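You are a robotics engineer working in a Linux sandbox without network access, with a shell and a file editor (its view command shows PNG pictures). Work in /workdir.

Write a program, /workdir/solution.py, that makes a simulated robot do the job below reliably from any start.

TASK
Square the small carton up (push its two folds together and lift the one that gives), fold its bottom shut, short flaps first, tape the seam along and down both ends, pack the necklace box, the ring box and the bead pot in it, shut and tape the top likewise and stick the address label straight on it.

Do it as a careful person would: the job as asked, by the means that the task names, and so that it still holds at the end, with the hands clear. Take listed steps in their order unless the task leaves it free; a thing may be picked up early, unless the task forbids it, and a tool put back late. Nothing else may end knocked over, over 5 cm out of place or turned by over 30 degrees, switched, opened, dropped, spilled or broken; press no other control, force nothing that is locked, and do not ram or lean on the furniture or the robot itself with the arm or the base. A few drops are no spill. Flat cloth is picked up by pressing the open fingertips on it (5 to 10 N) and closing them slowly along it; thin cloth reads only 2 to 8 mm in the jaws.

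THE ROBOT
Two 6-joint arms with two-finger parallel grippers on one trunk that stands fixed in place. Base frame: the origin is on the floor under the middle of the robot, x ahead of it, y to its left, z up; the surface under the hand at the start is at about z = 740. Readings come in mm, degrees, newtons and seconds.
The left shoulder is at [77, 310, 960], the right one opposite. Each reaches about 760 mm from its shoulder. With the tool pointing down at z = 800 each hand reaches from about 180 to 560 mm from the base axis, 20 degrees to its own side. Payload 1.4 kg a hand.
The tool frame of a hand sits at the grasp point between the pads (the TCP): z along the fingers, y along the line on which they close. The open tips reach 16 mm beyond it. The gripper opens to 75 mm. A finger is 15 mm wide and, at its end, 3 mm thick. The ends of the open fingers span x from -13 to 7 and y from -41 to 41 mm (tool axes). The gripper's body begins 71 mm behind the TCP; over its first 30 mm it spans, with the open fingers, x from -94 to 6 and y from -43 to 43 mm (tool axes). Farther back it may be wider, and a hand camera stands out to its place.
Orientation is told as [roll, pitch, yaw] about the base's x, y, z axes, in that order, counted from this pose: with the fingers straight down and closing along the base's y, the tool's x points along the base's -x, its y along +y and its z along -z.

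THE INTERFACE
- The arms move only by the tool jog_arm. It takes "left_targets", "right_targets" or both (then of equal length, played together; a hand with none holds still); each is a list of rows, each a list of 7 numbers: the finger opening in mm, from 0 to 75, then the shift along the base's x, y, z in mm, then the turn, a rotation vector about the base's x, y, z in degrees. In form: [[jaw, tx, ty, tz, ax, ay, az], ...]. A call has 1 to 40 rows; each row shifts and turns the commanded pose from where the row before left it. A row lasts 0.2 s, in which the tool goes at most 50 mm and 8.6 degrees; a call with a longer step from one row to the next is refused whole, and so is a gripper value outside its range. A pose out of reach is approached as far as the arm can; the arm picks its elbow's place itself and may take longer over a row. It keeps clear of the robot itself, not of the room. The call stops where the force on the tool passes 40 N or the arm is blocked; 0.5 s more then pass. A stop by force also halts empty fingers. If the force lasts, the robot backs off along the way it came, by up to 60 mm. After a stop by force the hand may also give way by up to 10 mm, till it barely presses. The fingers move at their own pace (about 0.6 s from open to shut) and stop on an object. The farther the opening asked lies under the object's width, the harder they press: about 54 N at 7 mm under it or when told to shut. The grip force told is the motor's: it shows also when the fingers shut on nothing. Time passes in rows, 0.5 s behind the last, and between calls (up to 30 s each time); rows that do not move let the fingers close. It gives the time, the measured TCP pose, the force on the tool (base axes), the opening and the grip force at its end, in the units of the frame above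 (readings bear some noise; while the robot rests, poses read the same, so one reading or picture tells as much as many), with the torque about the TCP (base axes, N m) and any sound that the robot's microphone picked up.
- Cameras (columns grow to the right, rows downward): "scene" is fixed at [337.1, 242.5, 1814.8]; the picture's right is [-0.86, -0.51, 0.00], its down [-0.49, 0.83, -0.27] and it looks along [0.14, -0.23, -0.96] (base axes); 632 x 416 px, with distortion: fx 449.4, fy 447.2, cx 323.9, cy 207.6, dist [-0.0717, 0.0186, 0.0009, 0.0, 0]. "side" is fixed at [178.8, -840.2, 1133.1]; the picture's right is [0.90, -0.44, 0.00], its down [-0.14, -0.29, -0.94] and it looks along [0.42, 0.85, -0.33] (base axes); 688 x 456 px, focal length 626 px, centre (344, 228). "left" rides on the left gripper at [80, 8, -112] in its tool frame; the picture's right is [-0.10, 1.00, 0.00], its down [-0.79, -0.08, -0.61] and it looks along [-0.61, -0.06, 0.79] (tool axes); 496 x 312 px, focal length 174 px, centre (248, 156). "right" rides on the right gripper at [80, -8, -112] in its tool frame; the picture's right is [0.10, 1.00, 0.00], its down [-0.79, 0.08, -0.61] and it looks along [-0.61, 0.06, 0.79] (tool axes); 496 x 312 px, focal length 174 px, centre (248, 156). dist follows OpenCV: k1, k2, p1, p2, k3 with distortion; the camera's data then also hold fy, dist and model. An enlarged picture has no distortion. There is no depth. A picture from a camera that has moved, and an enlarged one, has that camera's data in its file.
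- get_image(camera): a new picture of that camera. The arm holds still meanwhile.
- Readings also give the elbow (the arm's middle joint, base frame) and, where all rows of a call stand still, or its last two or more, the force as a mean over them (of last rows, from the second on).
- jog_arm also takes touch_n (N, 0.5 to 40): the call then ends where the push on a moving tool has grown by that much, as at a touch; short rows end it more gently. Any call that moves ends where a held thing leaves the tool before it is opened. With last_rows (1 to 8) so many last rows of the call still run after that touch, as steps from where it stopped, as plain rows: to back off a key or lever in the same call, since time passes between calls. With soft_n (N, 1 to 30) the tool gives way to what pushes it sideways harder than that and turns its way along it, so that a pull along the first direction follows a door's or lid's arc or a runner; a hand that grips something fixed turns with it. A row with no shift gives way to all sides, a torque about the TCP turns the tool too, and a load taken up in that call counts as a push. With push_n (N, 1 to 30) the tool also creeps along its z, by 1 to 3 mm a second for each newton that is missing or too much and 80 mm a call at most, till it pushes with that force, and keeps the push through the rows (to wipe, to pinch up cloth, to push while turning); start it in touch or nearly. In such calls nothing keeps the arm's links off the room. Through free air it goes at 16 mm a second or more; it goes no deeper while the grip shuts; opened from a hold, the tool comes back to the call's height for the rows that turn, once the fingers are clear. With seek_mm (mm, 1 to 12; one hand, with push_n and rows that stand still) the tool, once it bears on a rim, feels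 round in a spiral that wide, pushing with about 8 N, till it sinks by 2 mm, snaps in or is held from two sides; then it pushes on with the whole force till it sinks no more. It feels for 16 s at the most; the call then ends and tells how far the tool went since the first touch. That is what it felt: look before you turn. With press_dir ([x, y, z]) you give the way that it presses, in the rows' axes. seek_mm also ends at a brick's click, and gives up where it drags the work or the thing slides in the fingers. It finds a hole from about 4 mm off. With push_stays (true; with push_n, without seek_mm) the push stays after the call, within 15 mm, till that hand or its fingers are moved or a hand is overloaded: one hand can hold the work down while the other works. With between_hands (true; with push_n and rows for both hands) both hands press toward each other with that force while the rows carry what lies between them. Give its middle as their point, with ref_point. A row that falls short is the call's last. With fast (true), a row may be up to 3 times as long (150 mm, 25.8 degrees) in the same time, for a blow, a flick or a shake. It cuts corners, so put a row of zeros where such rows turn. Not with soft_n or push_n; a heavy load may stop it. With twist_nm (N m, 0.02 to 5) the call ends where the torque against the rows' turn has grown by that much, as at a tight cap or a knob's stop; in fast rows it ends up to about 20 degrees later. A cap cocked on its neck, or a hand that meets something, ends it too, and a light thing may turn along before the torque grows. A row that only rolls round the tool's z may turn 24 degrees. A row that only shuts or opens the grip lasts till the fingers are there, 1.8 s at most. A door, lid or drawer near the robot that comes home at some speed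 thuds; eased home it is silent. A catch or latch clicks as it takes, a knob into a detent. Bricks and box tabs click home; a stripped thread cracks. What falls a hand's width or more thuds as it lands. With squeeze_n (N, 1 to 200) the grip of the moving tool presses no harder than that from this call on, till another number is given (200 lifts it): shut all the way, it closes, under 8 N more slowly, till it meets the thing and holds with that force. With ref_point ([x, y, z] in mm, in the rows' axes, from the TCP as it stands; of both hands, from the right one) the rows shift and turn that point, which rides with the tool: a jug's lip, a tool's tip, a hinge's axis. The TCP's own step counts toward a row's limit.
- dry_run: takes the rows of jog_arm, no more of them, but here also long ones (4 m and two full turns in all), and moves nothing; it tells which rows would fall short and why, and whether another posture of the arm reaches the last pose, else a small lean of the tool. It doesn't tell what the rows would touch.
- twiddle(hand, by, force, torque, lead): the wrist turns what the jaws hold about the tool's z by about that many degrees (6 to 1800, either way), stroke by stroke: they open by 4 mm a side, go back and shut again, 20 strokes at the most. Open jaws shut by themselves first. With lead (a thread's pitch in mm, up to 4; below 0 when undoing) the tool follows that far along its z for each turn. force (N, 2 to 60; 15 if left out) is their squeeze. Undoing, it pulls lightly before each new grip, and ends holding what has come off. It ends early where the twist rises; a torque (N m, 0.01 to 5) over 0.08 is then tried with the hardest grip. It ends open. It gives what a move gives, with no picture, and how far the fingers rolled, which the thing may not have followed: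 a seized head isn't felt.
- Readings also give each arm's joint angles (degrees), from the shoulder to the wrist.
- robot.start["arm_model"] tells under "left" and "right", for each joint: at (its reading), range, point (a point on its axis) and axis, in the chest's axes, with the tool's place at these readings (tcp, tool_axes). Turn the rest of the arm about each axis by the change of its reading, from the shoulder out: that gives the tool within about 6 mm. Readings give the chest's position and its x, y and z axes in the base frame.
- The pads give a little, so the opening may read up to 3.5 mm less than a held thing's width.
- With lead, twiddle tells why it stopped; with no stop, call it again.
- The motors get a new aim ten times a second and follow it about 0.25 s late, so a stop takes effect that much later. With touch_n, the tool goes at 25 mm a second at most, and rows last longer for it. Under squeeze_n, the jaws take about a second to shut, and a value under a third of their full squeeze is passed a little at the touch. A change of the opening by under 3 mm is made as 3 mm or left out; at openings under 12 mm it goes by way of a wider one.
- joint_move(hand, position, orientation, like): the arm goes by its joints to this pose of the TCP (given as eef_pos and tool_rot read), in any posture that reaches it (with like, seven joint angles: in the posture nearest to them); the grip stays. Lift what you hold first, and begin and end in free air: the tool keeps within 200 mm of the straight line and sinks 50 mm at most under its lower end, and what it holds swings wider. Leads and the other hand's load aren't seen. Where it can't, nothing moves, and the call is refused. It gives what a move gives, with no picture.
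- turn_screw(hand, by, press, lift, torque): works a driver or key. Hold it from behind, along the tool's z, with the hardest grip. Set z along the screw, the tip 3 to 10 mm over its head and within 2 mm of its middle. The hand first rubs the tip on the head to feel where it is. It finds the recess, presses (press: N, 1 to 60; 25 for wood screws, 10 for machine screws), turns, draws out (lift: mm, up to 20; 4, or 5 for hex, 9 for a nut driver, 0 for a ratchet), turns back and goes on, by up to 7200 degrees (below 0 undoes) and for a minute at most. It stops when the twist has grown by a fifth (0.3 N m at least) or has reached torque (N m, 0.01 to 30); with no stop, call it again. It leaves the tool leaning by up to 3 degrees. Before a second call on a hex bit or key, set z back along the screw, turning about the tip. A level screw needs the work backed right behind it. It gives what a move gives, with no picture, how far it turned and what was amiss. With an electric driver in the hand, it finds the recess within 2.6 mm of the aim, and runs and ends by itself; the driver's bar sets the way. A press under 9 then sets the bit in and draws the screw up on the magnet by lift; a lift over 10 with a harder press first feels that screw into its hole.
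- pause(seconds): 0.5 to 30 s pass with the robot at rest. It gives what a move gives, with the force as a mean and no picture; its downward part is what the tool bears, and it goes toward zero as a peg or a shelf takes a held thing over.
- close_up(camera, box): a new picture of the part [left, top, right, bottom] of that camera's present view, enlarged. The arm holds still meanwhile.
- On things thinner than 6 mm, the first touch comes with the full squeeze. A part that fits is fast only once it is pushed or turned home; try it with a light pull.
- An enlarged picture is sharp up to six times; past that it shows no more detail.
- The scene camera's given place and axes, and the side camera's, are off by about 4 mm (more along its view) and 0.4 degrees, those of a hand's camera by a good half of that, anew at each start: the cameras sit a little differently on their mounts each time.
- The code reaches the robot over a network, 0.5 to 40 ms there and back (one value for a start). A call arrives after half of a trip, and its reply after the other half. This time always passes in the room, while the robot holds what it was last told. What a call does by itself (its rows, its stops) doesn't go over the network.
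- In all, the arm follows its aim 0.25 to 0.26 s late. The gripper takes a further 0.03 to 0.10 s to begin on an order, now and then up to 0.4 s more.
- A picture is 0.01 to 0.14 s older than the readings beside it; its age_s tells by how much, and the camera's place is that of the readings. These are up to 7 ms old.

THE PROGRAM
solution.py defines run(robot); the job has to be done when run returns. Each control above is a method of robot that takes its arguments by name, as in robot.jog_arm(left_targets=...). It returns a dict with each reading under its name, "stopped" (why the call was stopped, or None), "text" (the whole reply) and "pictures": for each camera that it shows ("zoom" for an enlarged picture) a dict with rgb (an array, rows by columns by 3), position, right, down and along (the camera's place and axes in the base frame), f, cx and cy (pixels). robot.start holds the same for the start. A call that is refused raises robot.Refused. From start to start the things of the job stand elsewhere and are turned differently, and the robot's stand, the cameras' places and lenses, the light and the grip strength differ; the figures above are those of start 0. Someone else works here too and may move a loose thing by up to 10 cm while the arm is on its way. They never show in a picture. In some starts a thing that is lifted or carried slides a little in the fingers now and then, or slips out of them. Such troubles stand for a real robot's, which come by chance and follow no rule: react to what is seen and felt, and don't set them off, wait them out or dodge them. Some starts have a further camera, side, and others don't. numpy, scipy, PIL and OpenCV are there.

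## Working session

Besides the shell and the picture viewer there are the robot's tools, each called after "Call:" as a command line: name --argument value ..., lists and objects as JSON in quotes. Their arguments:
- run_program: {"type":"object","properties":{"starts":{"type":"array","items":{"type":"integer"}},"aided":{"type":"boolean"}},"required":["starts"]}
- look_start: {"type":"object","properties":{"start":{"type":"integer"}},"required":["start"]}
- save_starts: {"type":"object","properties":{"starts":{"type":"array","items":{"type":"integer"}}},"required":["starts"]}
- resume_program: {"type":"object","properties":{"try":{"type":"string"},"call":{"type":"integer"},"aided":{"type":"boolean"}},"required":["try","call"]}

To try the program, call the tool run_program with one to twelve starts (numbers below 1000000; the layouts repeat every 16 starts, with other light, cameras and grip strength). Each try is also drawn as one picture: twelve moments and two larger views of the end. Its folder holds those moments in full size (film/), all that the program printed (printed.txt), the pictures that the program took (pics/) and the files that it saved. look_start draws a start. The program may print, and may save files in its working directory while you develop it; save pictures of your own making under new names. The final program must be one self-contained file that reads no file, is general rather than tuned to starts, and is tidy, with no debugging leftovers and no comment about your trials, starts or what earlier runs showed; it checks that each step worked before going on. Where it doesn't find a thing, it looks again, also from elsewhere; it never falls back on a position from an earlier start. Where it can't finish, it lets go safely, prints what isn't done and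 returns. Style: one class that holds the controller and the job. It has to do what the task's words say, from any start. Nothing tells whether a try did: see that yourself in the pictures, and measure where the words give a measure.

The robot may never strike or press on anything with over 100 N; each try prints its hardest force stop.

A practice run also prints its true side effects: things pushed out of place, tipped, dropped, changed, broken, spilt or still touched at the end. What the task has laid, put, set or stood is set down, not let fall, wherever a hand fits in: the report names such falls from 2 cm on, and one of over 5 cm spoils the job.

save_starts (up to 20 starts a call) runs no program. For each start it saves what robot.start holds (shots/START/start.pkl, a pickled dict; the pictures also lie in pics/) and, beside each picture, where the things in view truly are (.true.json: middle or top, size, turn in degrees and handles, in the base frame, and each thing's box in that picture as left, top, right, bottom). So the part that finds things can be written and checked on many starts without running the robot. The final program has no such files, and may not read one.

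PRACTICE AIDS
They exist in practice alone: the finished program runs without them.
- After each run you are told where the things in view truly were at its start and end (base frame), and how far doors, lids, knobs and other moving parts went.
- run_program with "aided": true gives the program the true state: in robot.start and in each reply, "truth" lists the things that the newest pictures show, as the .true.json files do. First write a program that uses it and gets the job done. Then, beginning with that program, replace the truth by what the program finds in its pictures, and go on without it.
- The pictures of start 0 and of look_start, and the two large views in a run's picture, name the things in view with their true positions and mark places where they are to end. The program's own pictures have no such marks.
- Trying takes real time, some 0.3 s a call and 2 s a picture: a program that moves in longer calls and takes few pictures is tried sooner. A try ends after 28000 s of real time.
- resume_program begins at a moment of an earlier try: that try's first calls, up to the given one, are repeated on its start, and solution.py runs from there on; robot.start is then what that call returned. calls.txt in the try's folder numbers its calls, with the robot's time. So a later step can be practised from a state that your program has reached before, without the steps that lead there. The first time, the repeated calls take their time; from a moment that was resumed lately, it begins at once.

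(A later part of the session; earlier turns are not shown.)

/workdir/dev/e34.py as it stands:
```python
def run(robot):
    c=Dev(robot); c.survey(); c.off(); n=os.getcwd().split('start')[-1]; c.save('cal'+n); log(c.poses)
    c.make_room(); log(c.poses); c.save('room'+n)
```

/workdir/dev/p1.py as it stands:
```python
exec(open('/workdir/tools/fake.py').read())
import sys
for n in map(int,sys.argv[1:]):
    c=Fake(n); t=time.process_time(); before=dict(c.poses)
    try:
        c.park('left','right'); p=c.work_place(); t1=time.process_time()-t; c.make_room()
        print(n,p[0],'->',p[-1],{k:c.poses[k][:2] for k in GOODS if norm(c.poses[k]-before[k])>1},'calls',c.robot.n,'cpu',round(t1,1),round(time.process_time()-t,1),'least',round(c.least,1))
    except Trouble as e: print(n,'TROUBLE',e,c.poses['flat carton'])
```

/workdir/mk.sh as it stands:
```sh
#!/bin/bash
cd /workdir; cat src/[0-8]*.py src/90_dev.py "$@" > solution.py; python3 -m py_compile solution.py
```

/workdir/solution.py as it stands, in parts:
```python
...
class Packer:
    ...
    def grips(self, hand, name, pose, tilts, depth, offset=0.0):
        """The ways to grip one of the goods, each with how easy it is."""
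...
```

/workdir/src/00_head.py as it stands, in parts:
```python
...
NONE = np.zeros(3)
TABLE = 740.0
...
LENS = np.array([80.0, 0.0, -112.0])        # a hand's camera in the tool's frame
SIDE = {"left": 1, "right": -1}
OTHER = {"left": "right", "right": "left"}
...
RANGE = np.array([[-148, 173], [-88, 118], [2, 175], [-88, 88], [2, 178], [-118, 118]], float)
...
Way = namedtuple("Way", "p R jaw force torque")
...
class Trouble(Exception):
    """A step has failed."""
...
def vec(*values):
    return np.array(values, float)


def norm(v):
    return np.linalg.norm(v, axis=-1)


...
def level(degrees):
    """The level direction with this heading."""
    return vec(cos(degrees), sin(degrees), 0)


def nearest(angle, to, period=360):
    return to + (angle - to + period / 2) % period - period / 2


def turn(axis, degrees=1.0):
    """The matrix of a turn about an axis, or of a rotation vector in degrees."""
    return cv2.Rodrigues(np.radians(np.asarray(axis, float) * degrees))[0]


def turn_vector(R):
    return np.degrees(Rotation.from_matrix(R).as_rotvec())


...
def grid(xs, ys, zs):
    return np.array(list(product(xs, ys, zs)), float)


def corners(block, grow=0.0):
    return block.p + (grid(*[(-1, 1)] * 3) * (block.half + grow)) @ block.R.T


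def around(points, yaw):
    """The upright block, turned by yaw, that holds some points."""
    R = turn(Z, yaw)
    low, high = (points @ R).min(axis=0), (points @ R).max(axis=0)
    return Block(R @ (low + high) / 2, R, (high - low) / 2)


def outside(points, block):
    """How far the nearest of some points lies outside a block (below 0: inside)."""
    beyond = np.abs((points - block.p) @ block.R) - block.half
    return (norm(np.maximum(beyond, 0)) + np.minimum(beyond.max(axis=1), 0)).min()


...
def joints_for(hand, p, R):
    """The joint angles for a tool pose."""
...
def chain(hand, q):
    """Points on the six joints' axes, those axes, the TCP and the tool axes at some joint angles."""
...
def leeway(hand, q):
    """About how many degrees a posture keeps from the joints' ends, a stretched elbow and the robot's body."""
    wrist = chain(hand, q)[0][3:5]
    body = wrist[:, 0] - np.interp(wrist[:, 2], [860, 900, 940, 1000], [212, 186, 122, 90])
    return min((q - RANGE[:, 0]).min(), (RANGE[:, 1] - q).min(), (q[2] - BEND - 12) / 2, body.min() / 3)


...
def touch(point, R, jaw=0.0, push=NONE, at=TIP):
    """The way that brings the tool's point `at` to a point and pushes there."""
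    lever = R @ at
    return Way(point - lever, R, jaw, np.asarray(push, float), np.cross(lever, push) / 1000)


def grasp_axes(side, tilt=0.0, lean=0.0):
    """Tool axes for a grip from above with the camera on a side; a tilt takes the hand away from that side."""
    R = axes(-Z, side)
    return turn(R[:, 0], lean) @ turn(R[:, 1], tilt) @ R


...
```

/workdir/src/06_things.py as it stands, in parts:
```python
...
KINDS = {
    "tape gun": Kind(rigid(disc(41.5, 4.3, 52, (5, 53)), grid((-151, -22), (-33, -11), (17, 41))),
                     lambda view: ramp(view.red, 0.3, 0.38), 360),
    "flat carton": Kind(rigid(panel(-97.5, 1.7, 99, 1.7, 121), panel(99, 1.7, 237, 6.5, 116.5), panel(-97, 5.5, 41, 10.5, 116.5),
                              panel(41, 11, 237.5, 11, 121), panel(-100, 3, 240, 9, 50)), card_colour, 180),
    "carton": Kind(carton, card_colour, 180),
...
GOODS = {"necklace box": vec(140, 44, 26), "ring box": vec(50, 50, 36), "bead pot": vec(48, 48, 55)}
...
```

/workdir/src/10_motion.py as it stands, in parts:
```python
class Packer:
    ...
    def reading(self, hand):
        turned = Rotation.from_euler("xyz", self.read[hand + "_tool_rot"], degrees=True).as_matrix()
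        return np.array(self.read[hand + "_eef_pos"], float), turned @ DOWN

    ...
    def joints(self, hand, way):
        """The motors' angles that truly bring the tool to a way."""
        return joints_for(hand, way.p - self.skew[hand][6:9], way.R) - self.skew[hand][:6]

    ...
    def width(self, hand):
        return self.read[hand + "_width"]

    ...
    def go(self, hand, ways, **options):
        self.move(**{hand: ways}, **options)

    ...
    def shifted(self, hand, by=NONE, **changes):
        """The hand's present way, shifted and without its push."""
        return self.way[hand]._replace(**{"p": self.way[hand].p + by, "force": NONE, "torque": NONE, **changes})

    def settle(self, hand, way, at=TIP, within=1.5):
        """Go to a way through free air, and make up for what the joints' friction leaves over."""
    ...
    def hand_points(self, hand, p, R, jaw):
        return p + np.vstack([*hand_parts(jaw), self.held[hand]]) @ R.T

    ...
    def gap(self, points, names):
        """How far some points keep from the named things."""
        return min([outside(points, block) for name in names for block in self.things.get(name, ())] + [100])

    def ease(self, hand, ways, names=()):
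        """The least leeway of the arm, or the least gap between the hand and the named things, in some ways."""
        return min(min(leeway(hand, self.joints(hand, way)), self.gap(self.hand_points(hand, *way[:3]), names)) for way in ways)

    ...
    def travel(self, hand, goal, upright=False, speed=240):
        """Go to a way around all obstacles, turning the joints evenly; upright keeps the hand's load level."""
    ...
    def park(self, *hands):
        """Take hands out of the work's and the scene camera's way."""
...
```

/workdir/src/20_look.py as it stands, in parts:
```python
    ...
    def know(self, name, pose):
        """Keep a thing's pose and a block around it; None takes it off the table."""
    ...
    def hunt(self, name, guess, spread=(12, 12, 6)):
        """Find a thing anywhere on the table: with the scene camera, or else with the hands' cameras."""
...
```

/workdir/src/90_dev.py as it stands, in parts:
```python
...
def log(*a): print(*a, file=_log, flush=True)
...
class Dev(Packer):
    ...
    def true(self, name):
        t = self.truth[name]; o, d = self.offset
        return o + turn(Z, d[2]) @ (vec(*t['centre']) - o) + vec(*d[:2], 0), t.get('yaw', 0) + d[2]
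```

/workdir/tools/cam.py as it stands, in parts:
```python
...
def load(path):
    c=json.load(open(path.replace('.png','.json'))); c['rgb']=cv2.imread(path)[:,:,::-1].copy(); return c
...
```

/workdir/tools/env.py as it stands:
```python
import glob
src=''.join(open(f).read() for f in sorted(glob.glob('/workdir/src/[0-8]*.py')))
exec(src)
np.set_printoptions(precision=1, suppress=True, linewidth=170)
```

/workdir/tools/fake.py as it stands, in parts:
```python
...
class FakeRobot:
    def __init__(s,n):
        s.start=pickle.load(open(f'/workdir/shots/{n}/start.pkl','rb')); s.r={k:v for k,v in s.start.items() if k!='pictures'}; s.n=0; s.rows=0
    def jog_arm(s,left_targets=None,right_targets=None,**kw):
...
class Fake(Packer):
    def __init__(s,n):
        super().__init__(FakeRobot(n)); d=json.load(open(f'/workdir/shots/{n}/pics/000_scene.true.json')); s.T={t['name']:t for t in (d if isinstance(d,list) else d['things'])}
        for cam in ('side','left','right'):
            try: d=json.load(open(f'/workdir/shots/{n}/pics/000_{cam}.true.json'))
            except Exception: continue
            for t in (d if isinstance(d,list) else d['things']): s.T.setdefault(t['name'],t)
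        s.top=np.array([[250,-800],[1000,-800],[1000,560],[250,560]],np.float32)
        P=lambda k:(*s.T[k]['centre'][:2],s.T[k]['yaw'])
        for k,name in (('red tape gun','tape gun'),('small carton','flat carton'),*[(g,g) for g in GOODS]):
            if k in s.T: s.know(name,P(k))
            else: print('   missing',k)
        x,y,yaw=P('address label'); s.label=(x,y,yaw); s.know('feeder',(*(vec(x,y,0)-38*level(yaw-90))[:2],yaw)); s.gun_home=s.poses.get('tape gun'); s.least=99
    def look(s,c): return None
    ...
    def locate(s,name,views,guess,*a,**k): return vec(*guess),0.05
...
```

```bash
cd /workdir && python3 - <<'E'
s=open('tools/fake.py').read()
s=s.replace("""            else: print('   missing',k)""","""            elif name=='tape gun': s.know(name,(520,-520,5))
            else: print('   missing',k)""").replace("n}/pics/000_scene.true.json'));","n}/pics/000_scene.true.json'));").replace("def __init__(s,n):\n        super()","def __init__(s,n):\n        n=10 if n==8 else n; super()")
open('tools/fake.py','w').write(s)
E
(timeout 550 python3 dev/p1.py 8 9 11 12 > /tmp/a.txt 2>&1 &  timeout 550 python3 dev/p1.py 13 14 15 > /tmp/b.txt 2>&1; wait); cat /tmp/a.txt /tmp/b.txt | cut -c1-220
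```

```text
8 TROUBLE there is no way to move the necklace box [ 475. -180.  -90.]
9 [ 432. -261.  -61.] -> [ 440. -150.  -80.] {'necklace box': array([360., 120.]), 'ring box': array([500., 120.]), 'bead pot': array([300., 180.])} calls 44 cpu 0.3 6.4 least 10.4
   missing small carton
Traceback (most recent call last):
  File "/workdir/dev/p1.py", line 6, in <module>
    c.park('left','right'); p=c.work_place(); t1=time.process_time()-t; c.make_room()
                              ~~~~~~~~~~~~^^
  File "<string>", line 924, in work_place
KeyError: 'flat carton'
13 [ 435. -177.  -27.] -> [ 440. -150.  -80.] {'necklace box': array([460., 140.]), 'ring box': array([340., 100.]), 'bead pot': array([520., 200.])} calls 52 cpu 0.2 8.4 least 2.8
14 [ 424. -192.  -79.] -> [ 424. -192.  -79.] {'necklace box': array([460., 200.]), 'ring box': array([300., 100.])} calls 25 cpu 0.4 2.7 least 5.9
15 [413. -93. -92.] -> [ 440. -130.  -80.] {'necklace box': array([440., 160.]), 'ring box': array([340., 200.]), 'bead pot': array([320., 100.])} calls 44 cpu 0.3 7.2 least 5.4
```

```bash
cd /workdir && python3 - <<'E'
exec(open('/workdir/tools/fake.py').read())
c=Fake(10); print(c.poses)
c.park('left','right')
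for g in c.grips('left','necklace box',c.poses['necklace box'],range(-40,41,8),19)[:6]: print(round(g[0],1),round(g[1],1),g[2].p,c.joints('left',g[2]))
import glob
for n in (8,10,11):
  for f in glob.glob(f'shots/{n}/pics/*.true.json'):
    d=json.load(open(f)); d=d if isinstance(d,list) else d['things']; print(f,[(t['name'][-12:],t['centre'][:2],t.get('yaw')) for t in d if t['name'] in ('small carton','red tape gun','necklace box','ring box','bead pot')])
E
```

```text
{'tape gun': array([ 520., -520.,    5.]), 'flat carton': array([ 475., -180.,  -90.]), 'necklace box': array([601., -38.,   9.]), 'ring box': array([ 441.,  187., -140.]), 'bead pot': array([342., 143., -43.]), 'feeder': array([626.,  80., -90.])}
-7.2 -6.0 [601. -38. 763.] [29.5 86.2 13.8 80.  90.  38.5]
-7.4 -6.0 [598.8 -38.3 762.8] [30.9 85.7 13.8 74.4 95.1 39.7]
-7.4 -6.0 [603.2 -37.7 762.8] [28.2 87.1 13.8 85.6 85.2 37. ]
-7.7 -6.0 [596.6 -38.7 762.4] [ 32.5  85.5  13.8  68.6 100.5  40.3]
-7.9 -6.0 [594.6 -39.  761.6] [ 34.1  85.8  13.8  62.4 106.1  40.5]
-8.2 -6.0 [592.6 -39.3 760.6] [ 35.7  86.6  13.8  55.7 111.9  40.1]
shots/8/pics/000_side.true.json [('necklace box', [443.0, 192.0], -17.0), ('ring box', [603.0, -40.0], 40.0), ('bead pot', [419.0, 3.0], -1.0)]
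shots/8/pics/000_scene.true.json [('necklace box', [443.0, 192.0], -17.0), ('ring box', [603.0, -40.0], 40.0), ('bead pot', [419.0, 3.0], -1.0)]
shots/8/pics/000_right.true.json [('necklace box', [443.0, 192.0], -17.0), ('ring box', [603.0, -40.0], 40.0), ('bead pot', [419.0, 3.0], -1.0)]
shots/8/pics/000_left.true.json [('necklace box', [443.0, 192.0], -17.0), ('ring box', [603.0, -40.0], 40.0), ('bead pot', [419.0, 3.0], -1.0)]
shots/10/pics/000_side.true.json [('small carton', [475.0, -180.0], -90.0), ('necklace box', [601.0, -38.0], 9.0), ('ring box', [441.0, 187.0], -140.0), ('bead pot', [342.0, 143.0], -43.0)]
shots/10/pics/000_scene.true.json [('small carton', [475.0, -180.0], -90.0), ('necklace box', [601.0, -38.0], 9.0), ('ring box', [441.0, 187.0], -140.0), ('bead pot', [342.0, 143.0], -43.0)]
shots/10/pics/000_right.true.json [('small carton', [475.0, -180.0], -90.0), ('necklace box', [601.0, -38.0], 9.0), ('ring box', [441.0, 187.0], -140.0), ('bead pot', [342.0, 143.0], -43.0)]
shots/10/pics/000_left.true.json [('small carton', [475.0, -180.0], -90.0), ('necklace box', [601.0, -38.0], 9.0), ('ring box', [441.0, 187.0], -140.0), ('bead pot', [342.0, 143.0], -43.0)]
shots/11/pics/000_side.true.json [('necklace box', [412.0, 84.0], 177.0), ('ring box', [364.0, -50.0], 149.0), ('bead pot', [404.0, 210.0], 14.0), ('red tape gun', [499.0, -563.0], 5.0)]
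shots/11/pics/000_scene.true.json [('necklace box', [412.0, 84.0], 177.0), ('ring box', [364.0, -50.0], 149.0), ('bead pot', [404.0, 210.0], 14.0), ('red tape gun', [499.0, -563.0], 5.0)]
shots/11/pics/000_right.true.json [('necklace box', [412.0, 84.0], 177.0), ('ring box', [364.0, -50.0], 149.0), ('bead pot', [404.0, 210.0], 14.0), ('red tape gun', [499.0, -563.0], 5.0)]
shots/11/pics/000_left.true.json [('necklace box', [412.0, 84.0], 177.0), ('ring box', [364.0, -50.0], 149.0), ('bead pot', [404.0, 210.0], 14.0), ('red tape gun', [499.0, -563.0], 5.0)]
```

```bash
cd /workdir && cat > src/30_goods.py <<'E'
    # ---------------------------------------------------------------- handling the goods

    def grips(self, hand, name, pose, depth, tilts=range(-40, 41, 8), offsets=(0,)):
        """The ways to grip one of the goods, the best first, each with how much room it leaves."""
        size = GOODS[name]
        others = [other for other in self.things if other != name]
        found = []
        for yaw, tilt, offset in product(pose[2] + np.arange(0, 360, KINDS[name].period), tilts, offsets):
            way = touch(vec(*pose[:2], TABLE + size[2] - depth) - level(yaw) * offset, grasp_axes(level(yaw), tilt), size[1] + 20)
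            ways = [way._replace(p=way.p + Z * height) for height in (0, 30, 70)]
            free = min(self.ease(hand, ways, others), min(self.hand_points(hand, *way[:3])[:, 2]) - TABLE + 2)
            found.append((min(free, 6) + 0.2 * min(self.ease(hand, ways), 20) - 0.03 * abs(tilt) - 0.08 * abs(offset), free, way))
        return [grip[1:] for grip in sorted(found, key=lambda grip: -grip[0])]

    def pick(self, hand, name, plan):
        """Grip one of the goods where it is seen and lift it a little; plan(pose) gives the grip and what is to follow."""
        size = GOODS[name]
        for _ in range(6):
            before = self.poses[name]
            way = plan(before)[0]
            self.travel(hand, way._replace(p=way.p + Z * 70, jaw=75))
            pose, misfit = self.locate(name, [self.look(hand)], before, 130)
            if misfit > 0.35:
                self.park(hand)
                self.hunt(name, before)
                continue
            pose[2] = before[2] if name == "bead pot" else nearest(pose[2], before[2], KINDS[name].period)
            self.know(name, pose)
            way, sequel = plan(pose)
            if norm(way.p + Z * 70 - self.way[hand].p) > 15 or norm(turn_vector(way.R @ self.way[hand].R.T)) > 20:
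                continue
            self.go(hand, way._replace(p=way.p + Z * 50))
            self.go(hand, way._replace(p=way.p + self.settle(hand, way._replace(p=way.p + Z * 30))), speed=80, rest=1)
            self.go(hand, self.shifted(hand, jaw=0), rest=5, squeeze_n=15)
            if abs(self.width(hand) - size[1] + 1) < 4:
                p, R = self.pose(hand)
                self.held[hand] = (corners(self.things[name][0]) - p) @ R
                self.know(name, None)
                self.go(hand, self.shifted(hand, Z * 12), speed=60)
                return sequel
            self.let_go(hand, 75)
            self.go(hand, self.shifted(hand, Z * 70))
        raise Trouble(f"the {name} can't be gripped")

    def shift(self, name, spots):
        """Carry one of the goods to the first spot, of those that spots(pose) gives, that suits."""
        size = GOODS[name]
        others = [other for other in self.things if other != name]

        def plan(hand, pose, needs=(5, 1)):
            grips = self.grips(hand, name, pose, min(22, size[2] - 7), offsets=(0, 30, -30) if size[0] > 100 else (0,))
            for need, (free, grip) in product(needs, grips[:6]):
                for goal in spots(pose) if free >= need else ():
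                    T = turn(Z, goal[2] - pose[2])
                    way = Way(vec(*goal[:2], 0) + T @ (grip.p - vec(*pose[:2], 0)), T @ grip.R, size[1] + 16, NONE, NONE)
                    if self.ease(hand, [way, way._replace(p=way.p + Z * 70)], others) > need:
                        return grip, (way._replace(jaw=0), goal)
            raise Trouble(f"there is no way to move the {name}")

        hand = max(SIDE, key=lambda hand: min(self.grips(hand, name, self.poses[name], 19)[0][0], 6 if hand == "left" else 5))
        self.park(OTHER[hand])
        way, goal = self.pick(hand, name, lambda pose: plan(hand, pose))
        self.poses[name] = goal
        self.travel(hand, way._replace(p=way.p + Z * 14), upright=True)
        self.go(hand, way._replace(p=way.p + self.settle(hand, way._replace(p=way.p + Z * 8)), force=-Z), speed=30, rest=1)
        self.let_go(hand, size[1] + 16)
        self.know(name, goal)
        self.go(hand, self.shifted(hand, Z * 70))

    def let_go(self, hand, jaw):
        self.go(hand, self.shifted(hand, jaw=jaw), rest=3, squeeze_n=200)
        self.held[hand] = np.zeros((0, 3))

    def vacant(self, name, pose, margin):
        """Whether a thing would stand well on the table and apart from all other things."""
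        block = around(np.vstack(KINDS[name].shape(pose)), pose[2])
        points = block.p + grid(np.linspace(-1, 1, 7), (-1, 0, 1), (-1,)) * block.half @ block.R.T + Z * 4
        return (min(map(self.inland, points)) > 12
                and self.gap(points, [other for other in self.things if other != name]) > margin)

    def clear_away(self, zone):
        """Put those of the goods aside that stand within 25 mm of some points on the table."""
        def in_zone(name, pose):
            return outside(zone, around(np.vstack(KINDS[name].shape(pose)), pose[2])) < 25

        for _ in range(6):
            names = [name for name in GOODS if in_zone(name, self.poses[name])]
            if not names:
                return
            name = max(names, key=lambda name: self.grips("left", name, self.poses[name], 19)[0][0])

            def spots(pose):
                goals = list(grid(range(300, 560, 20), range(100, 460, 20), pose[2] + vec(0, -45, 45)))
                goals.sort(key=lambda goal: norm((goal - pose) * vec(1, 1, 0.3)) + 0.5 * norm(goal[:2] - (330, 120)))
                return (goal for goal in goals if not in_zone(name, goal) and self.vacant(name, goal, 32))

            self.shift(name, spots)
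        raise Trouble("the goods can't be put aside")

E
python3 - <<'E'
s=open('tools/fake.py').read()
s=s.replace("n=10 if n==8 else n; super()","super()")
s=s.replace("            else: print('   missing',k)","            elif name=='flat carton': s.know(name,{8:(475,-180,-90),11:(419,-271,-63)}[n])\n            else: print('   missing',k)")
open('tools/fake.py','w').write(s)
E
(timeout 550 python3 dev/p1.py 8 10 11 12 > /tmp/a.txt 2>&1 &  timeout 550 python3 dev/p1.py 13 3 1 > /tmp/b.txt 2>&1; wait); cat /tmp/a.txt /tmp/b.txt | cut -c1-220
```

```text
8 [ 475. -180.  -90.] -> [ 440. -150.  -80.] {'ring box': array([300., 200.]), 'bead pot': array([360., 120.])} calls 33 cpu 0.3 9.0 least 7.7
10 [ 475. -180.  -90.] -> [ 440. -150.  -80.] {'necklace box': array([360., 280.])} calls 21 cpu 0.2 2.9 least 2.9
11 [ 419. -271.  -63.] -> [ 440. -170.  -76.] {'necklace box': array([500., 160.]), 'ring box': array([300., 160.])} calls 33 cpu 0.2 2.9 least 10.2
12 [ 436.  -63. -106.] -> [ 440. -150.  -80.] {} calls 10 cpu 0.2 1.0 least 6.4
13 [ 435. -177.  -27.] -> [ 440. -150.  -80.] {'necklace box': array([460., 140.]), 'ring box': array([340., 100.]), 'bead pot': array([320., 180.])} calls 52 cpu 0.3 13.5 least 5.0
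3 [ 449. -176.   13.] -> [ 440. -150.  -80.] {'necklace box': array([460., 160.]), 'ring box': array([300., 180.])} calls 49 cpu 0.2 5.0 least 3.9
1 [ 483. -184.  -76.] -> [ 440. -150.  -80.] {'ring box': array([480., 140.]), 'bead pot': array([380., 120.])} calls 33 cpu 0.2 5.2 least 10.3
```

```bash
cd /workdir && ./mk.sh dev/e34.py && python3 -c "import solution"
```

```text
(no output)
```

Call:
run_program --starts '[19,27,30]' --aided true

```text
start 19: the program ran to its end; ended at 249 s after 108 calls; force stops 0; side effects: none; picture: runs/075_start19/film.png
truly, at the start (base frame, mm): small carton middle [449.0, -176.0, 742.0], turned 13.0 degrees; necklace box middle [453.0, 86.0, 753.0], turned -86.0 degrees; small carton inside top [459.0, -220.0, 813.0], turned 13.0 degrees; ring box middle [375.0, 43.0, 758.0], turned -52.0 degrees; bead pot middle [376.0, 126.0, 767.0], turned 144.0 degrees; address label middle [629.0, 96.0, 815.0], turned -112.0 degrees; small carton left top flap middle [401.0, -103.0, 748.0], turned to 0.0 degrees (shut 90.0, open 0.0); small carton left wall middle [420.0, -183.0, 748.0], turned to 2.0 degrees (shut 90.0, open 0.0); small carton front top flap middle [429.0, -92.0, 742.0], turned to 0.0 degrees (shut 90.0, open 0.0); small carton left bottom flap middle [438.0, -263.0, 748.0], turned to 0.0 degrees (shut 90.0, open 0.0); small carton front bottom flap middle [468.0, -260.0, 742.0], turned to 0.0 degrees (shut 90.0, open 0.0); small carton back top flap middle [566.0, -61.0, 751.0], turned to 0.0 degrees (shut 90.0, open 0.0); small carton back wall middle [585.0, -145.0, 751.0], turned to 178.0 degrees (shut 90.0, open 0.0); small carton back bottom flap middle [605.0, -229.0, 751.0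], turned to 0.0 degrees (shut 90.0, open 0.0); small carton right top flap middle [596.0, -58.0, 744.0], turned to -0.0 degrees (shut 90.0, open 0.0); small carton right bottom flap middle [633.0, -218.0, 744.0], turned to -0.0 degrees (shut 90.0, open 0.0)
truly, at the end (base frame, mm): small carton middle [440.0, -148.0, 742.0], turned -74.0 degrees; necklace box middle [497.0, 142.0, 753.0], turned -42.0 degrees; small carton inside top [397.0, -160.0, 813.0], turned -74.0 degrees; ring box middle [357.0, 223.0, 758.0], turned -8.0 degrees; bead pot middle [376.0, 126.0, 767.0], turned 144.0 degrees; address label middle [629.0, 96.0, 815.0], turned -112.0 degrees; small carton right bottom flap middle [408.0, -334.0, 744.0], turned to -0.0 degrees (shut 90.0, open 0.0); small carton back bottom flap middle [396.0, -306.0, 750.0], turned to 0.5 degrees (shut 90.0, open 0.0); red tape gun middle [499.0, -513.0, 769.0], turned 5.0 degrees; small carton back wall middle [479.0, -282.0, 751.0], turned to 178.0 degrees (shut 90.0, open 0.0)
truly, parts that move: small carton left top flap turns from 90 (shut) to 0 (open) degrees: 0 at the start, 0 to 0.4 on the way, 0.3 at the end; small carton left wall turns from 90 (shut) to 0 (open) degrees: 2 at the start, 2 to 2 on the way, 2 at the end; small carton front top flap turns from 90 (shut) to 0 (open) degrees: 0 at the start, 0 to 0 on the way, 0 at the end; small carton left bottom flap turns from 90 (shut) to 0 (open) degrees: 0 at the start, 0 to 0 on the way, 0 at the end; small carton front bottom flap turns from 90 (shut) to 0 (open) degrees: 0 at the start, 0 to 0 on the way, 0 at the end; small carton back top flap turns from 90 (shut) to 0 (open) degrees: 0 at the start, 0 to 0 on the way, 0 at the end;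 small carton back wall turns from 90 (shut) to 0 (open) degrees: 178 at the start, 178 to 178 on the way, 178 at the end; small carton back bottom flap turns from 90 (shut) to 0 (open) degrees: 0 at the start, 0 to 0.5 on the way, 0.5 at the end

start 27: the program crashed; ended at 301 s after 129 calls; force stops 0; side effects: none; picture: runs/075_start27/film.png
truly, at the start (base frame, mm): small carton middle [419.0, -272.0, 742.0], turned -63.0 degrees; necklace box middle [412.0, 84.0, 753.0], turned 177.0 degrees; small carton inside top [379.0, -292.0, 813.0], turned -63.0 degrees; ring box middle [364.0, -50.0, 758.0], turned 149.0 degrees; bead pot middle [404.0, 209.0, 767.0], turned 14.0 degrees; address label middle [556.0, 36.0, 815.0], turned -127.0 degrees; small carton left bottom flap middle [332.0, -282.0, 748.0], turned to 0.0 degrees (shut 90.0, open 0.0); small carton front bottom flap middle [342.0, -310.0, 742.0], turned to 0.0 degrees (shut 90.0, open 0.0); small carton left wall middle [405.0, -245.0, 748.0], turned to 2.0 degrees (shut 90.0, open 0.0); small carton back bottom flap middle [405.0, -435.0, 751.0], turned to 0.0 degrees (shut 90.0, open 0.0); small carton left top flap middle [479.0, -208.0, 748.0], turned to 0.0 degrees (shut 90.0, open 0.0); small carton back wall middle [482.0, -396.0, 751.0], turned to 178.0 degrees (shut 90.0, open 0.0); small carton front top flap middle [496.0, -233.0, 742.0], turned to 0.0 degrees (shut 90.0, open 0.0); small carton right bottom flap middle [422.0, -460.0, 744.0], turned to -0.0 degrees (shut 90.0, open 0.0); small carton back top flap middle [559.0, -358.0, 751.0], turned to 0.0 degrees (shut 90.0, open 0.0); red tape gun middle [498.0, -563.0, 769.0], turned 5.0 degrees
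truly, at the end (base frame, mm): small carton middle [439.0, -182.0, 742.0], turned -79.0 degrees; necklace box middle [378.0, 300.0, 753.0], turned -139.0 degrees; small carton inside top [396.0, -191.0, 813.0], turned -79.0 degrees; ring box middle [493.0, 179.0, 758.0], turned 149.0 degrees; bead pot middle [404.0, 209.0, 767.0], turned 14.0 degrees; address label middle [556.0, 36.0, 815.0], turned -127.0 degrees; small carton right bottom flap middle [392.0, -365.0, 744.0], turned to -0.0 degrees (shut 90.0, open 0.0); small carton back bottom flap middle [382.0, -336.0, 751.0], turned to 0.0 degrees (shut 90.0, open 0.0); red tape gun middle [498.0, -563.0, 769.0], turned 5.0 degrees; small carton back wall middle [467.0, -320.0, 751.0], turned to 178.0 degrees (shut 90.0, open 0.0); small carton front bottom flap middle [355.0, -199.0, 742.0], turned to 0.0 degrees (shut 90.0, open 0.0)
truly, parts that move: small carton left bottom flap turns from 90 (shut) to 0 (open) degrees: 0 at the start, 0 to 0.3 on the way, 0.3 at the end; small carton front bottom flap turns from 90 (shut) to 0 (open) degrees: 0 at the start, 0 to 0 on the way, 0 at the end; small carton left wall turns from 90 (shut) to 0 (open) degrees: 2 at the start, 2 to 2 on the way, 2 at the end; small carton back bottom flap turns from 90 (shut) to 0 (open) degrees: 0 at the start, 0 to 0 on the way, 0 at the end; small carton left top flap turns from 90 (shut) to 0 (open) degrees: 0 at the start, 0 to 0 on the way, 0 at the end; small carton back wall turns from 90 (shut) to 0 (open) degrees: 178 at the start, 178 to 178 on the way, 178 at the end; small carton front top flap turns from 90 (shut) to 0 (open) degrees: 0 at the start, 0 to 0 on the way, 0 at the end; small carton right bottom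 flap turns from 90 (shut) to 0 (open) degrees: -0 at the start, -0 to -0 on the way, -0 at the end
Traceback (most recent call last):
  File "solution.py", line 1073, in run
    c.make_room(); log(c.poses); c.save('room'+n)
    ~~~~~~~~~~~^^
  File "solution.py", line 975, in make_room
    raise Trouble("the flat carton can't be slid into place")
<run_path>.Trouble: the flat carton can't be slid into place

start 30: the program crashed; ended at 91 s after 41 calls; force stops 0; side effects: none; picture: runs/075_start30/film.png
truly, at the start (base frame, mm): small carton middle [424.0, -192.0, 742.0], turned -79.0 degrees; necklace box middle [420.0, 10.0, 753.0], turned -94.0 degrees; small carton inside top [380.0, -200.0, 813.0], turned -79.0 degrees; ring box middle [277.0, -38.0, 758.0], turned -146.0 degrees; bead pot middle [398.0, 134.0, 767.0], turned 72.0 degrees; address label middle [538.0, 30.0, 815.0], turned -90.0 degrees; small carton front bottom flap middle [339.0, -208.0, 742.0], turned to 0.0 degrees (shut 90.0, open 0.0); small carton left bottom flap middle [337.0, -178.0, 748.0], turned to 0.0 degrees (shut 90.0, open 0.0); small carton back bottom flap middle [365.0, -345.0, 751.0], turned to 0.0 degrees (shut 90.0, open 0.0); small carton right bottom flap middle [375.0, -374.0, 744.0], turned to -0.0 degrees (shut 90.0, open 0.0); small carton left wall middle [418.0, -162.0, 748.0], turned to 2.0 degrees (shut 90.0, open 0.0); small carton back wall middle [450.0, -329.0, 751.0], turned to 178.0 degrees (shut 90.0, open 0.0); small carton right wall middle [456.0, -359.0, 744.0], turned to 2.0 degrees (shut 90.0, open 0.0); small carton left top flap middle [499.0, -147.0, 748.0], turned to 0.0 degrees (shut 90.0, open 0.0); small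 carton front top flap middle [509.0, -176.0, 742.0], turned to 0.0 degrees (shut 90.0, open 0.0); small carton back top flap middle [535.0, -313.0, 751.0], turned to 0.0 degrees (shut 90.0, open 0.0)
truly, at the end (base frame, mm): small carton middle [424.0, -192.0, 742.0], turned -79.0 degrees; necklace box middle [420.0, 10.0, 753.0], turned -94.0 degrees; small carton inside top [380.0, -200.0, 813.0], turned -79.0 degrees; ring box middle [277.0, -38.0, 758.0], turned -146.0 degrees; bead pot middle [398.0, 134.0, 767.0], turned 72.0 degrees; address label middle [538.0, 30.0, 815.0], turned -90.0 degrees; small carton left bottom flap middle [337.0, -178.0, 748.0], turned to 0.0 degrees (shut 90.0, open 0.0); small carton front bottom flap middle [339.0, -208.0, 742.0], turned to 0.0 degrees (shut 90.0, open 0.0); small carton left wall middle [418.0, -162.0, 748.0], turned to 2.0 degrees (shut 90.0, open 0.0); small carton left top flap middle [499.0, -147.0, 748.0], turned to 0.0 degrees (shut 90.0, open 0.0); small carton front top flap middle [509.0, -176.0, 742.0], turned to 0.0 degrees (shut 90.0, open 0.0); label feeder middle [576.0, 30.0, 777.0], turned -90.0 degrees; small carton back bottom flap middle [365.0, -345.0, 751.0], turned to 0.0 degrees (shut 90.0, open 0.0); small carton right bottom flap middle [375.0, -374.0, 744.0], turned to -0.0 degrees (shut 90.0, open 0.0); small carton back wall middle [450.0, -329.0, 751.0], turned to 178.0 degrees (shut 90.0, open 0.0); red tape gun middle [448.0, -613.0, 769.0], turned 5.0 degrees
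truly, parts that move: small carton front bottom flap turns from 90 (shut) to 0 (open) degrees: 0 at the start, 0 to 0 on the way, 0 at the end; small carton left bottom flap turns from 90 (shut) to 0 (open) degrees: 0 at the start, 0 to 0 on the way, 0 at the end; small carton back bottom flap turns from 90 (shut) to 0 (open) degrees: 0 at the start, 0 to 0 on the way, 0 at the end; small carton right bottom flap turns from 90 (shut) to 0 (open) degrees: -0 at the start, -0 to -0 on the way, -0 at the end; small carton left wall turns from 90 (shut) to 0 (open) degrees: 2 at the start, 2 to 2 on the way, 2 at the end; small carton back wall turns from 90 (shut) to 0 (open) degrees: 178 at the start, 178 to 178 on the way, 178 at the end; small carton right wall turns from 90 (shut) to 0 (open) degrees: 2 at the start, 2 to 2 on the way, 2 at the end; small carton left top flap turns from 90 (shut) to 0 (open) degrees: 0 at the start, 0 to 0 on the way, 0 at the end
Traceback (most recent call last):
  File "solution.py", line 1073, in run
    c.make_room(); log(c.poses); c.save('room'+n)
    ~~~~~~~~~~~^^
  File "solution.py", line 964, in make_room
    self.clear_away(np.vstack(zone))
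    ~~~~~~~~~~~~~~~^^^^^^^^^^^^^^^^^
  File "solution.py", line 889, in clear_away
    self.shift(name, spots)
    ~~~~~~~~~~^^^^^^^^^^^^^
  File "solution.py", line 854, in shift
    way, goal = self.pick(hand, name, lambda pose: plan(hand, pose))
                ~~~~~~~~~^^^^^^^^^^^^^^^^^^^^^^^^^^^^^^^^^^^^^^^^^^^
  File "solution.py", line 825, in pick
    self.go(hand, way._replace(p=way.p + self.settle(hand, way._replace(p=way.p + Z * 30))), speed=80, rest=1)
                                         ~~~~~~~~~~~^^^^^^^^^^^^^^^^^^^^^^^^^^^^^^^^^^^^^^
  File "solution.py", line 483, in settle
    self.go(hand, aim, speed=100, rest=1)
    ~~~~~~~^^^^^^^^^^^^^^^^^^^^^^^^^^^^^^
  File "solution.py", line 450, in go
    self.move(**{hand: ways}, **options)
    ~~~~~~~~~^^^^^^^^^^^^^^^^^^^^^^^^^^^
  File "solution.py", line 1029, in move
    return super().move(left, right, **kw)
           ~~~~~~~~~~~~^^^^^^^^^^^^^^^^^^^
  File "solution.py", line 447, in move
    self.play({hand: line[first:first + 41] for hand, line in stations.items()}, options)
    ~~~~~~~~~^^^^^^^^^^^^^^^^^^^^^^^^^^^^^^^^^^^^^^^^^^^^^^^^^^^^^^^^^^^^^^^^^^^^^^^^^^^^
  File "solution.py", line 473, in play
    raise Trouble(f"an arm was stopped ({reply['stopped'] or 'out of reach'})")
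<run_path>.Trouble: an arm was stopped (out of reach)
```

```bash
cd /workdir && for s in 19 27 30; do echo == $s; cut -c1-300 runs/075_start$s/log.txt | tail -12; done; tail -22 runs/075_start27/calls.txt | cut -c1-150
```

```text
== 19
CHECKPOINT cal19 075_start19 36
{'tape gun': array([ 503.3, -517.8,    5.4]), 'feeder': array([670. ,  83.3, -23.1]), 'necklace box': array([457.5,  81.1, -85.8]), 'ring box': array([379.8,  37.4,  37.1]), 'bead pot': array([378.8, 120.4,   3.3]), 'flat carton': array([ 454.9, -182.9,   13.4])}
{'tape gun': array([ 503.3, -517.8,    5.4]), 'feeder': array([670. ,  83.3, -23.1]), 'bead pot': array([378.8, 120.4,   3.3]), 'ring box': array([360. , 220. ,  82.2]), 'necklace box': array([500. , 140. , -41.4]), 'flat carton': array([ 446.3, -154.4,  -73.4])}
CHECKPOINT room19 075_start19 108
== 27
CHECKPOINT cal27 075_start27 36
{'tape gun': array([ 498.9, -558.2,    5.1]), 'feeder': array([590.3,  14.6, -36.4]), 'necklace box': array([419.6,  82.7,  -4.3]), 'ring box': array([370.7, -49.4, -29.6]), 'bead pot': array([410.6, 208.7,  -8.9]), 'flat carton': array([ 425.4, -271.7,  -63.5])}
== 30
CHECKPOINT cal30 075_start30 36
{'tape gun': array([ 436.2, -617.6,    4.1]), 'feeder': array([569.6,  22.4,   0.8]), 'necklace box': array([415.8,   3.4,  85.8]), 'ring box': array([271.7, -44.1,  35.9]), 'bead pot': array([391.5, 124.5,  -1.2]), 'flat carton': array([ 418. , -198.2,  -79.5])}
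   !#41 left hand out of reach, approached as far as the arm can: row 2 (row 2: the arm would meet the robot's body; short by 7.0 mm and 0.0 degrees)
108 242.2 s jog_arm
109 242.2 s close_up
110 242.6 s close_up
111 246.4 s jog_arm
112 252.6 s jog_arm
113 253.7 s jog_arm
114 256.2 s jog_arm
115 259.6 s jog_arm
116 261.5 s jog_arm
117 267.6 s jog_arm
118 271.1 s jog_arm
119 271.1 s close_up
120 271.5 s close_up
121 275.5 s jog_arm
122 282.1 s jog_arm
123 283.2 s jog_arm
124 285.7 s jog_arm
125 289.1 s jog_arm
126 291.0 s jog_arm
127 297.1 s jog_arm
128 300.8 s jog_arm
129 300.8 s close_up
```

View /workdir/runs/075_start27/film.png

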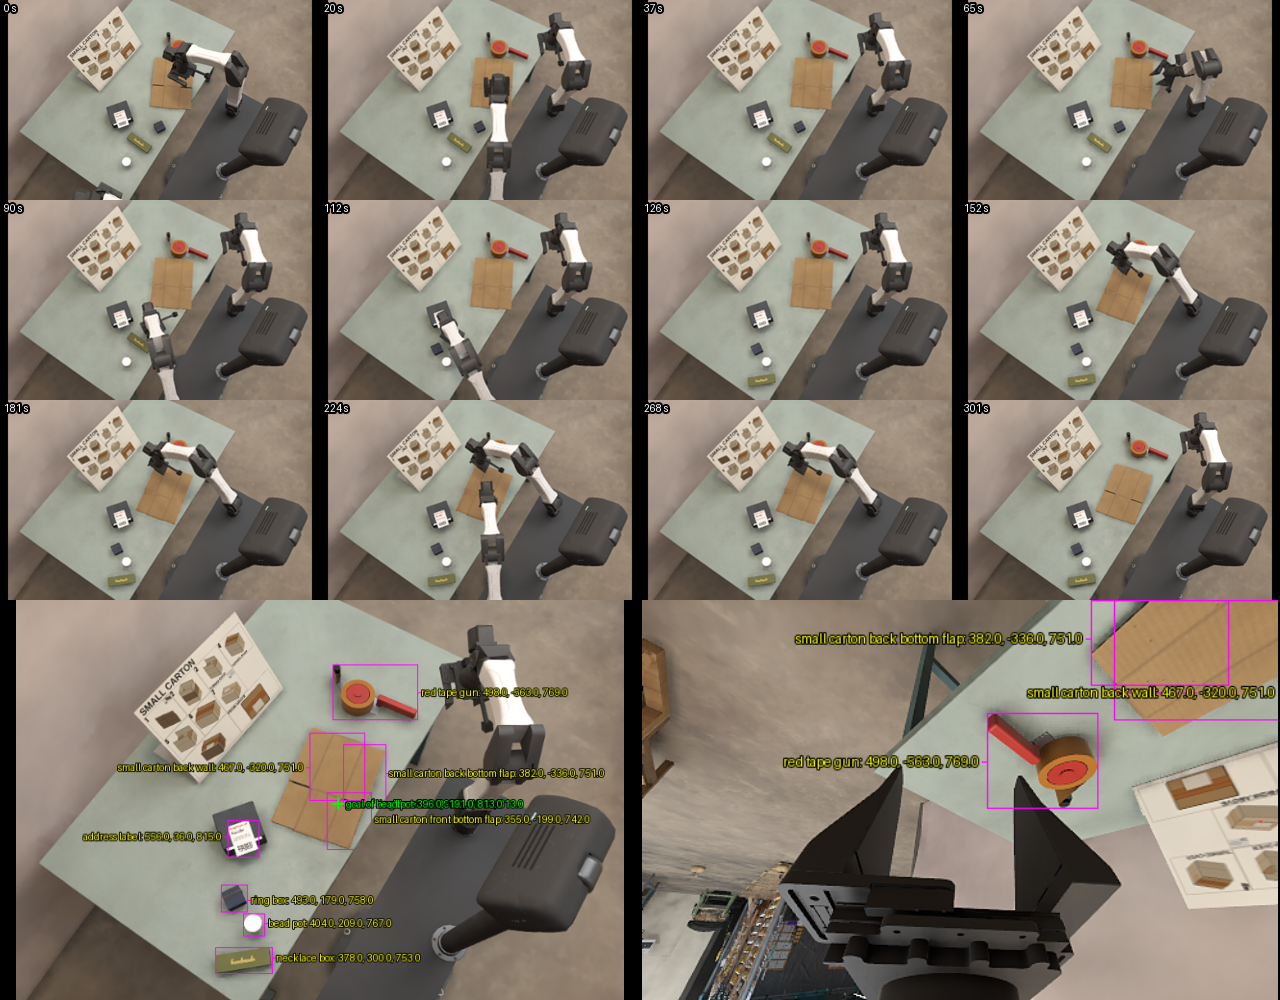

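```bash
cd /workdir && cat >> tools/fake.py <<'E'
class _U(pickle.Unpickler):
    def persistent_load(self, n): return globals()[n]
def restored(name,n=2):
    c=Fake(n); d,kw=_U(open(f'/workdir/ck/{name}.pkl','rb')).load(); c.__dict__.update(d); c.robot.r=dict(c.read); return c
E
python3 - <<'E'
exec(open('/workdir/tools/fake.py').read())
c=restored('cal30'); print(c.skew)
for h in SIDE:
  for f,w in c.grips(h,'ring box',c.poses['ring box'],22,offsets=(0,))[:2]:
    for z in (50,30,0):
        q=c.joints(h,w._replace(p=w.p+Z*z)); P=chain(h,q); print(h,round(f,1),z,q,P[0][2],P[0][3],P[0][4],round(leeway(h,q),1), w.p+w.R@LENS+Z*z)
E
cat runs/075_start30/calls.txt | tail -6; grep -h "robot's body" runs/*/log.txt | cut -c1-200 | head -20
```

```text
{'left': array([ 0.4,  0.1,  0.5,  2. ,  1.2, -1.9,  5.3, -5.1, -0.8, -2. , -2.4,  3.6]), 'right': array([-0.2, -0.4, -0.1,  0.1, -0.2, -2. , -8.1, -4.7, -1.7,  2.2, -1.1,  1.9])}
left 16.0 50 [ 64.5  36.3  93.1  48.   88.8 -77.3] [ 135.8  140.9 1172.8] [ 233.5  -64.4 1063.7] [235.  -67.4 989.8] 33.7 [336.5   2.8 932. ]
left 16.0 30 [ 64.5  38.3  94.7  44.3  88.8 -77.3] [ 139.   134.1 1167.1] [ 233.6  -64.5 1043.6] [235.1 -67.6 969.7] 34.5 [336.5   2.8 912. ]
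left 16.0 0 [ 64.5  41.9  96.4  39.1  88.8 -77.3] [ 144.4  122.9 1156.6] [ 233.7  -64.7 1013.5] [235.2 -67.8 939.6] 35.3 [336.5   2.8 882. ]
left 16.0 50 [57.8 44.2 79.4 53.8 88.8  6. ] [ 168.6  127.3 1149.3] [ 295.   -73.5 1063.8] [296.8 -76.4 989.9] 26.8 [224.8  20.7 932. ]
left 16.0 30 [57.8 46.  81.1 50.3 88.8  6. ] [ 171.7  122.4 1143.5] [ 295.1  -73.7 1043.8] [296.9 -76.5 969.9] 27.7 [224.8  20.7 912. ]
left 16.0 0 [57.8 49.1 82.9 45.4 88.8  6. ] [ 176.9  114.3 1133. ] [ 295.2  -73.9 1013.7] [297.  -76.7 939.8] 28.6 [224.8  20.7 882. ]
right 16.0 50 [48.5 33.  99.8 47.7 90.2 14.3] [ 168.6 -177.3 1181.4] [ 314.7  -12.3 1058.8] [314.3 -12.7 984.8] 37.0 [206.9 -91.1 932. ]
right 16.0 30 [ 48.5  35.2 101.4  43.9  90.2  14.3] [ 174.2 -171.  1175.7] [ 314.6  -12.4 1038.8] [314.1 -12.9 964.8] 37.8 [206.9 -91.1 912. ]
right 16.0 0 [ 48.5  39.  103.1  38.4  90.2  14.3] [ 183.3 -160.7 1165.3] [ 314.4  -12.6 1008.8] [314.  -13.1 934.8] 38.7 [206.9 -91.1 882. ]
right 16.0 50 [ 57.   27.4 108.8  44.3  90.2 -67.2] [ 137.2 -181.2 1194.3] [ 253.1   -2.7 1059. ] [252.8  -3.2 985. ] 41.5 [ 318.7 -108.9  932. ]
right 16.0 30 [ 57.   29.9 110.3  40.3  90.2 -67.2] [ 142.5 -173.  1188.9] [ 253.    -2.8 1039. ] [252.7  -3.4 965. ] 42.3 [ 318.7 -108.9  912. ]
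right 16.0 0 [ 57.   34.  112.1  34.4  90.2 -67.2] [ 151.3 -159.5 1178.9] [ 252.9   -3.  1009.1] [252.5  -3.6 935.1] 40.9 [ 318.7 -108.9  882. ]
36 76.8 s close_up
37 81.4 s jog_arm
38 88.2 s jog_arm
39 88.2 s get_image
40 89.7 s jog_arm
41 90.6 s jog_arm
   !#27 left hand out of reach, approached as far as the arm can: row 3 (row 3: the arm would meet the robot's body; short by 19.0 mm and 2.0 degrees)
   !#29 left hand out of reach, approached as far as the arm can: row 1 (row 1: the arm would meet the robot's body; short by 39.0 mm and 2.0 degrees)
   !#27 left hand out of reach, approached as far as the arm can: row 7 (row 7: the arm would meet the robot's body; short by 16.0 mm and 0.0 degrees)
   !#28 left hand out of reach, approached as far as the arm can: row 1 (row 1: the arm would meet the robot's body; short by 14.0 mm and 0.0 degrees)
   !#167 left hand out of reach, approached as far as the arm can: row 4 (row 4: the arm would meet the robot's body; short by 15.0 mm and 0.0 degrees)
   !#285 left hand out of reach, approached as far as the arm can: row 7 (row 7: the arm would meet the robot's body; short by 6.0 mm and 6.0 degrees)
   !#285 left hand out of reach, approached as far as the arm can: row 6 (row 6: the arm would meet the robot's body; short by 4.0 mm and 4.0 degrees)
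   !#41 left hand out of reach, approached as far as the arm can: row 2 (row 2: the arm would meet the robot's body; short by 7.0 mm and 0.0 degrees)
```

```bash
cd /workdir && cat > dev/e35.py <<'E'
def run(robot):
    c=Dev(robot); rg=np.random.default_rng(1); out=[]; h='left'; p0,R0=c.reading(h)
    while len(out)<220:
        R=grasp_axes(level(rg.uniform(0,360)),rg.uniform(-50,50),rg.uniform(-50,50)); p=vec(400,rg.uniform(-250,400),rg.choice([rg.uniform(750,830),rg.uniform(750,1000)]))
        Q=[joints_for(h,p-X*d,R) for d in (0,100,200)]
        if min(leeway(h,Q[0]),*[min((q-RANGE[:,0]).min(),(RANGE[:,1]-q).min()) for q in Q])<4: continue
        q0=joints_for(h,p0,R0); P=[(p0,R0)]+[chain(h,q0+(Q[0]-q0)*s)[2:] for s in (.25,.5,.75,1)]
        rows=[[0.,*map(float,b[0]-a[0]),*map(float,turn_vector(b[1]@a[1].T))] for a,b in zip(P,P[1:])]+[[0.,-10.,0,0,0,0,0]]*34
        t=robot.dry_run(left_targets=rows)['text']; out.append((p,R,t))
        if len(out)<4: log(t[:600])
    pickle.dump(out,open('body.pkl','wb'))
E
./mk.sh dev/e35.py
```

```text
(no output)
```

Call:
run_program --starts '[2]'

```text
start 2: the program ran to its end; ended at 9 s after 220 calls; force stops 0; side effects: none; picture: runs/076_start2/film.png
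truly, at the start (base frame, mm): small carton middle [438.0, -122.0, 742.0], turned -90.0 degrees; necklace box middle [497.0, 101.0, 753.0], turned 110.0 degrees; small carton inside top [394.0, -122.0, 813.0], turned -90.0 degrees; ring box middle [560.0, 265.0, 758.0], turned 19.0 degrees; bead pot middle [370.0, 194.0, 767.0], turned -110.0 degrees; address label middle [660.0, 131.0, 815.0], turned -120.0 degrees; small carton left bottom flap middle [356.0, -91.0, 748.0], turned to 0.0 degrees (shut 90.0, open 0.0); small carton front bottom flap middle [352.0, -122.0, 742.0], turned to 0.0 degrees (shut 90.0, open 0.0); small carton left wall middle [439.0, -92.0, 748.0], turned to 2.0 degrees (shut 90.0, open 0.0); small carton back bottom flap middle [351.0, -261.0, 751.0], turned to 0.0 degrees (shut 90.0, open 0.0); small carton right bottom flap middle [355.0, -292.0, 744.0], turned to -0.0 degrees (shut 90.0, open 0.0); small carton back wall middle [437.0, -262.0, 751.0], turned to 178.0 degrees (shut 90.0, open 0.0); small carton left top flap middle [521.0, -93.0, 748.0], turned to 0.0 degrees (shut 90.0, open 0.0); small carton right wall middle [437.0, -293.0, 744.0], turned to 2.0 degrees (shut 90.0, open 0.0); small carton front top flap middle [525.0, -123.0, 742.0], turned to 0.0 degrees (shut 90.0, open 0.0); small carton back top flap middle [524.0, -263.0, 751.0], turned to 0.0 degrees (shut 90.0, open 0.0)
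truly, at the end (base frame, mm): small carton middle [438.0, -122.0, 742.0], turned -90.0 degrees; necklace box middle [497.0, 101.0, 753.0], turned 110.0 degrees; small carton inside top [394.0, -122.0, 813.0], turned -90.0 degrees; ring box middle [560.0, 265.0, 758.0], turned 19.0 degrees; bead pot middle [370.0, 194.0, 767.0], turned -110.0 degrees; address label middle [660.0, 131.0, 815.0], turned -120.0 degrees; small carton left bottom flap middle [356.0, -91.0, 748.0], turned to 0.0 degrees (shut 90.0, open 0.0); small carton front bottom flap middle [352.0, -122.0, 742.0], turned to 0.0 degrees (shut 90.0, open 0.0); small carton left wall middle [439.0, -92.0, 748.0], turned to 2.0 degrees (shut 90.0, open 0.0); small carton back bottom flap middle [351.0, -261.0, 751.0], turned to 0.0 degrees (shut 90.0, open 0.0); small carton right bottom flap middle [355.0, -292.0, 744.0], turned to -0.0 degrees (shut 90.0, open 0.0); small carton back wall middle [437.0, -262.0, 751.0], turned to 178.0 degrees (shut 90.0, open 0.0); small carton left top flap middle [521.0, -93.0, 748.0], turned to 0.0 degrees (shut 90.0, open 0.0); small carton right wall middle [437.0, -293.0, 744.0], turned to 2.0 degrees (shut 90.0, open 0.0); small carton front top flap middle [525.0, -123.0, 742.0], turned to 0.0 degrees (shut 90.0, open 0.0); small carton back top flap middle [524.0, -263.0, 751.0], turned to 0.0 degrees (shut 90.0, open 0.0)
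truly, parts that move: small carton left bottom flap turns from 90 (shut) to 0 (open) degrees: 0 at the start, 0 to 0 on the way, 0 at the end; small carton front bottom flap turns from 90 (shut) to 0 (open) degrees: 0 at the start, 0 to 0 on the way, 0 at the end; small carton left wall turns from 90 (shut) to 0 (open) degrees: 2 at the start, 2 to 2 on the way, 2 at the end; small carton back bottom flap turns from 90 (shut) to 0 (open) degrees: 0 at the start, 0 to 0 on the way, 0 at the end; small carton right bottom flap turns from 90 (shut) to 0 (open) degrees: -0 at the start, -0 to -0 on the way, -0 at the end; small carton back wall turns from 90 (shut) to 0 (open) degrees: 178 at the start, 178 to 178 on the way, 178 at the end; small carton left top flap turns from 90 (shut) to 0 (open) degrees: 0 at the start, 0 to 0 on the way, 0 at the end; small carton right wall turns from 90 (shut) to 0 (open) degrees: 2 at the start, 2 to 2 on the way, 2 at the end
```

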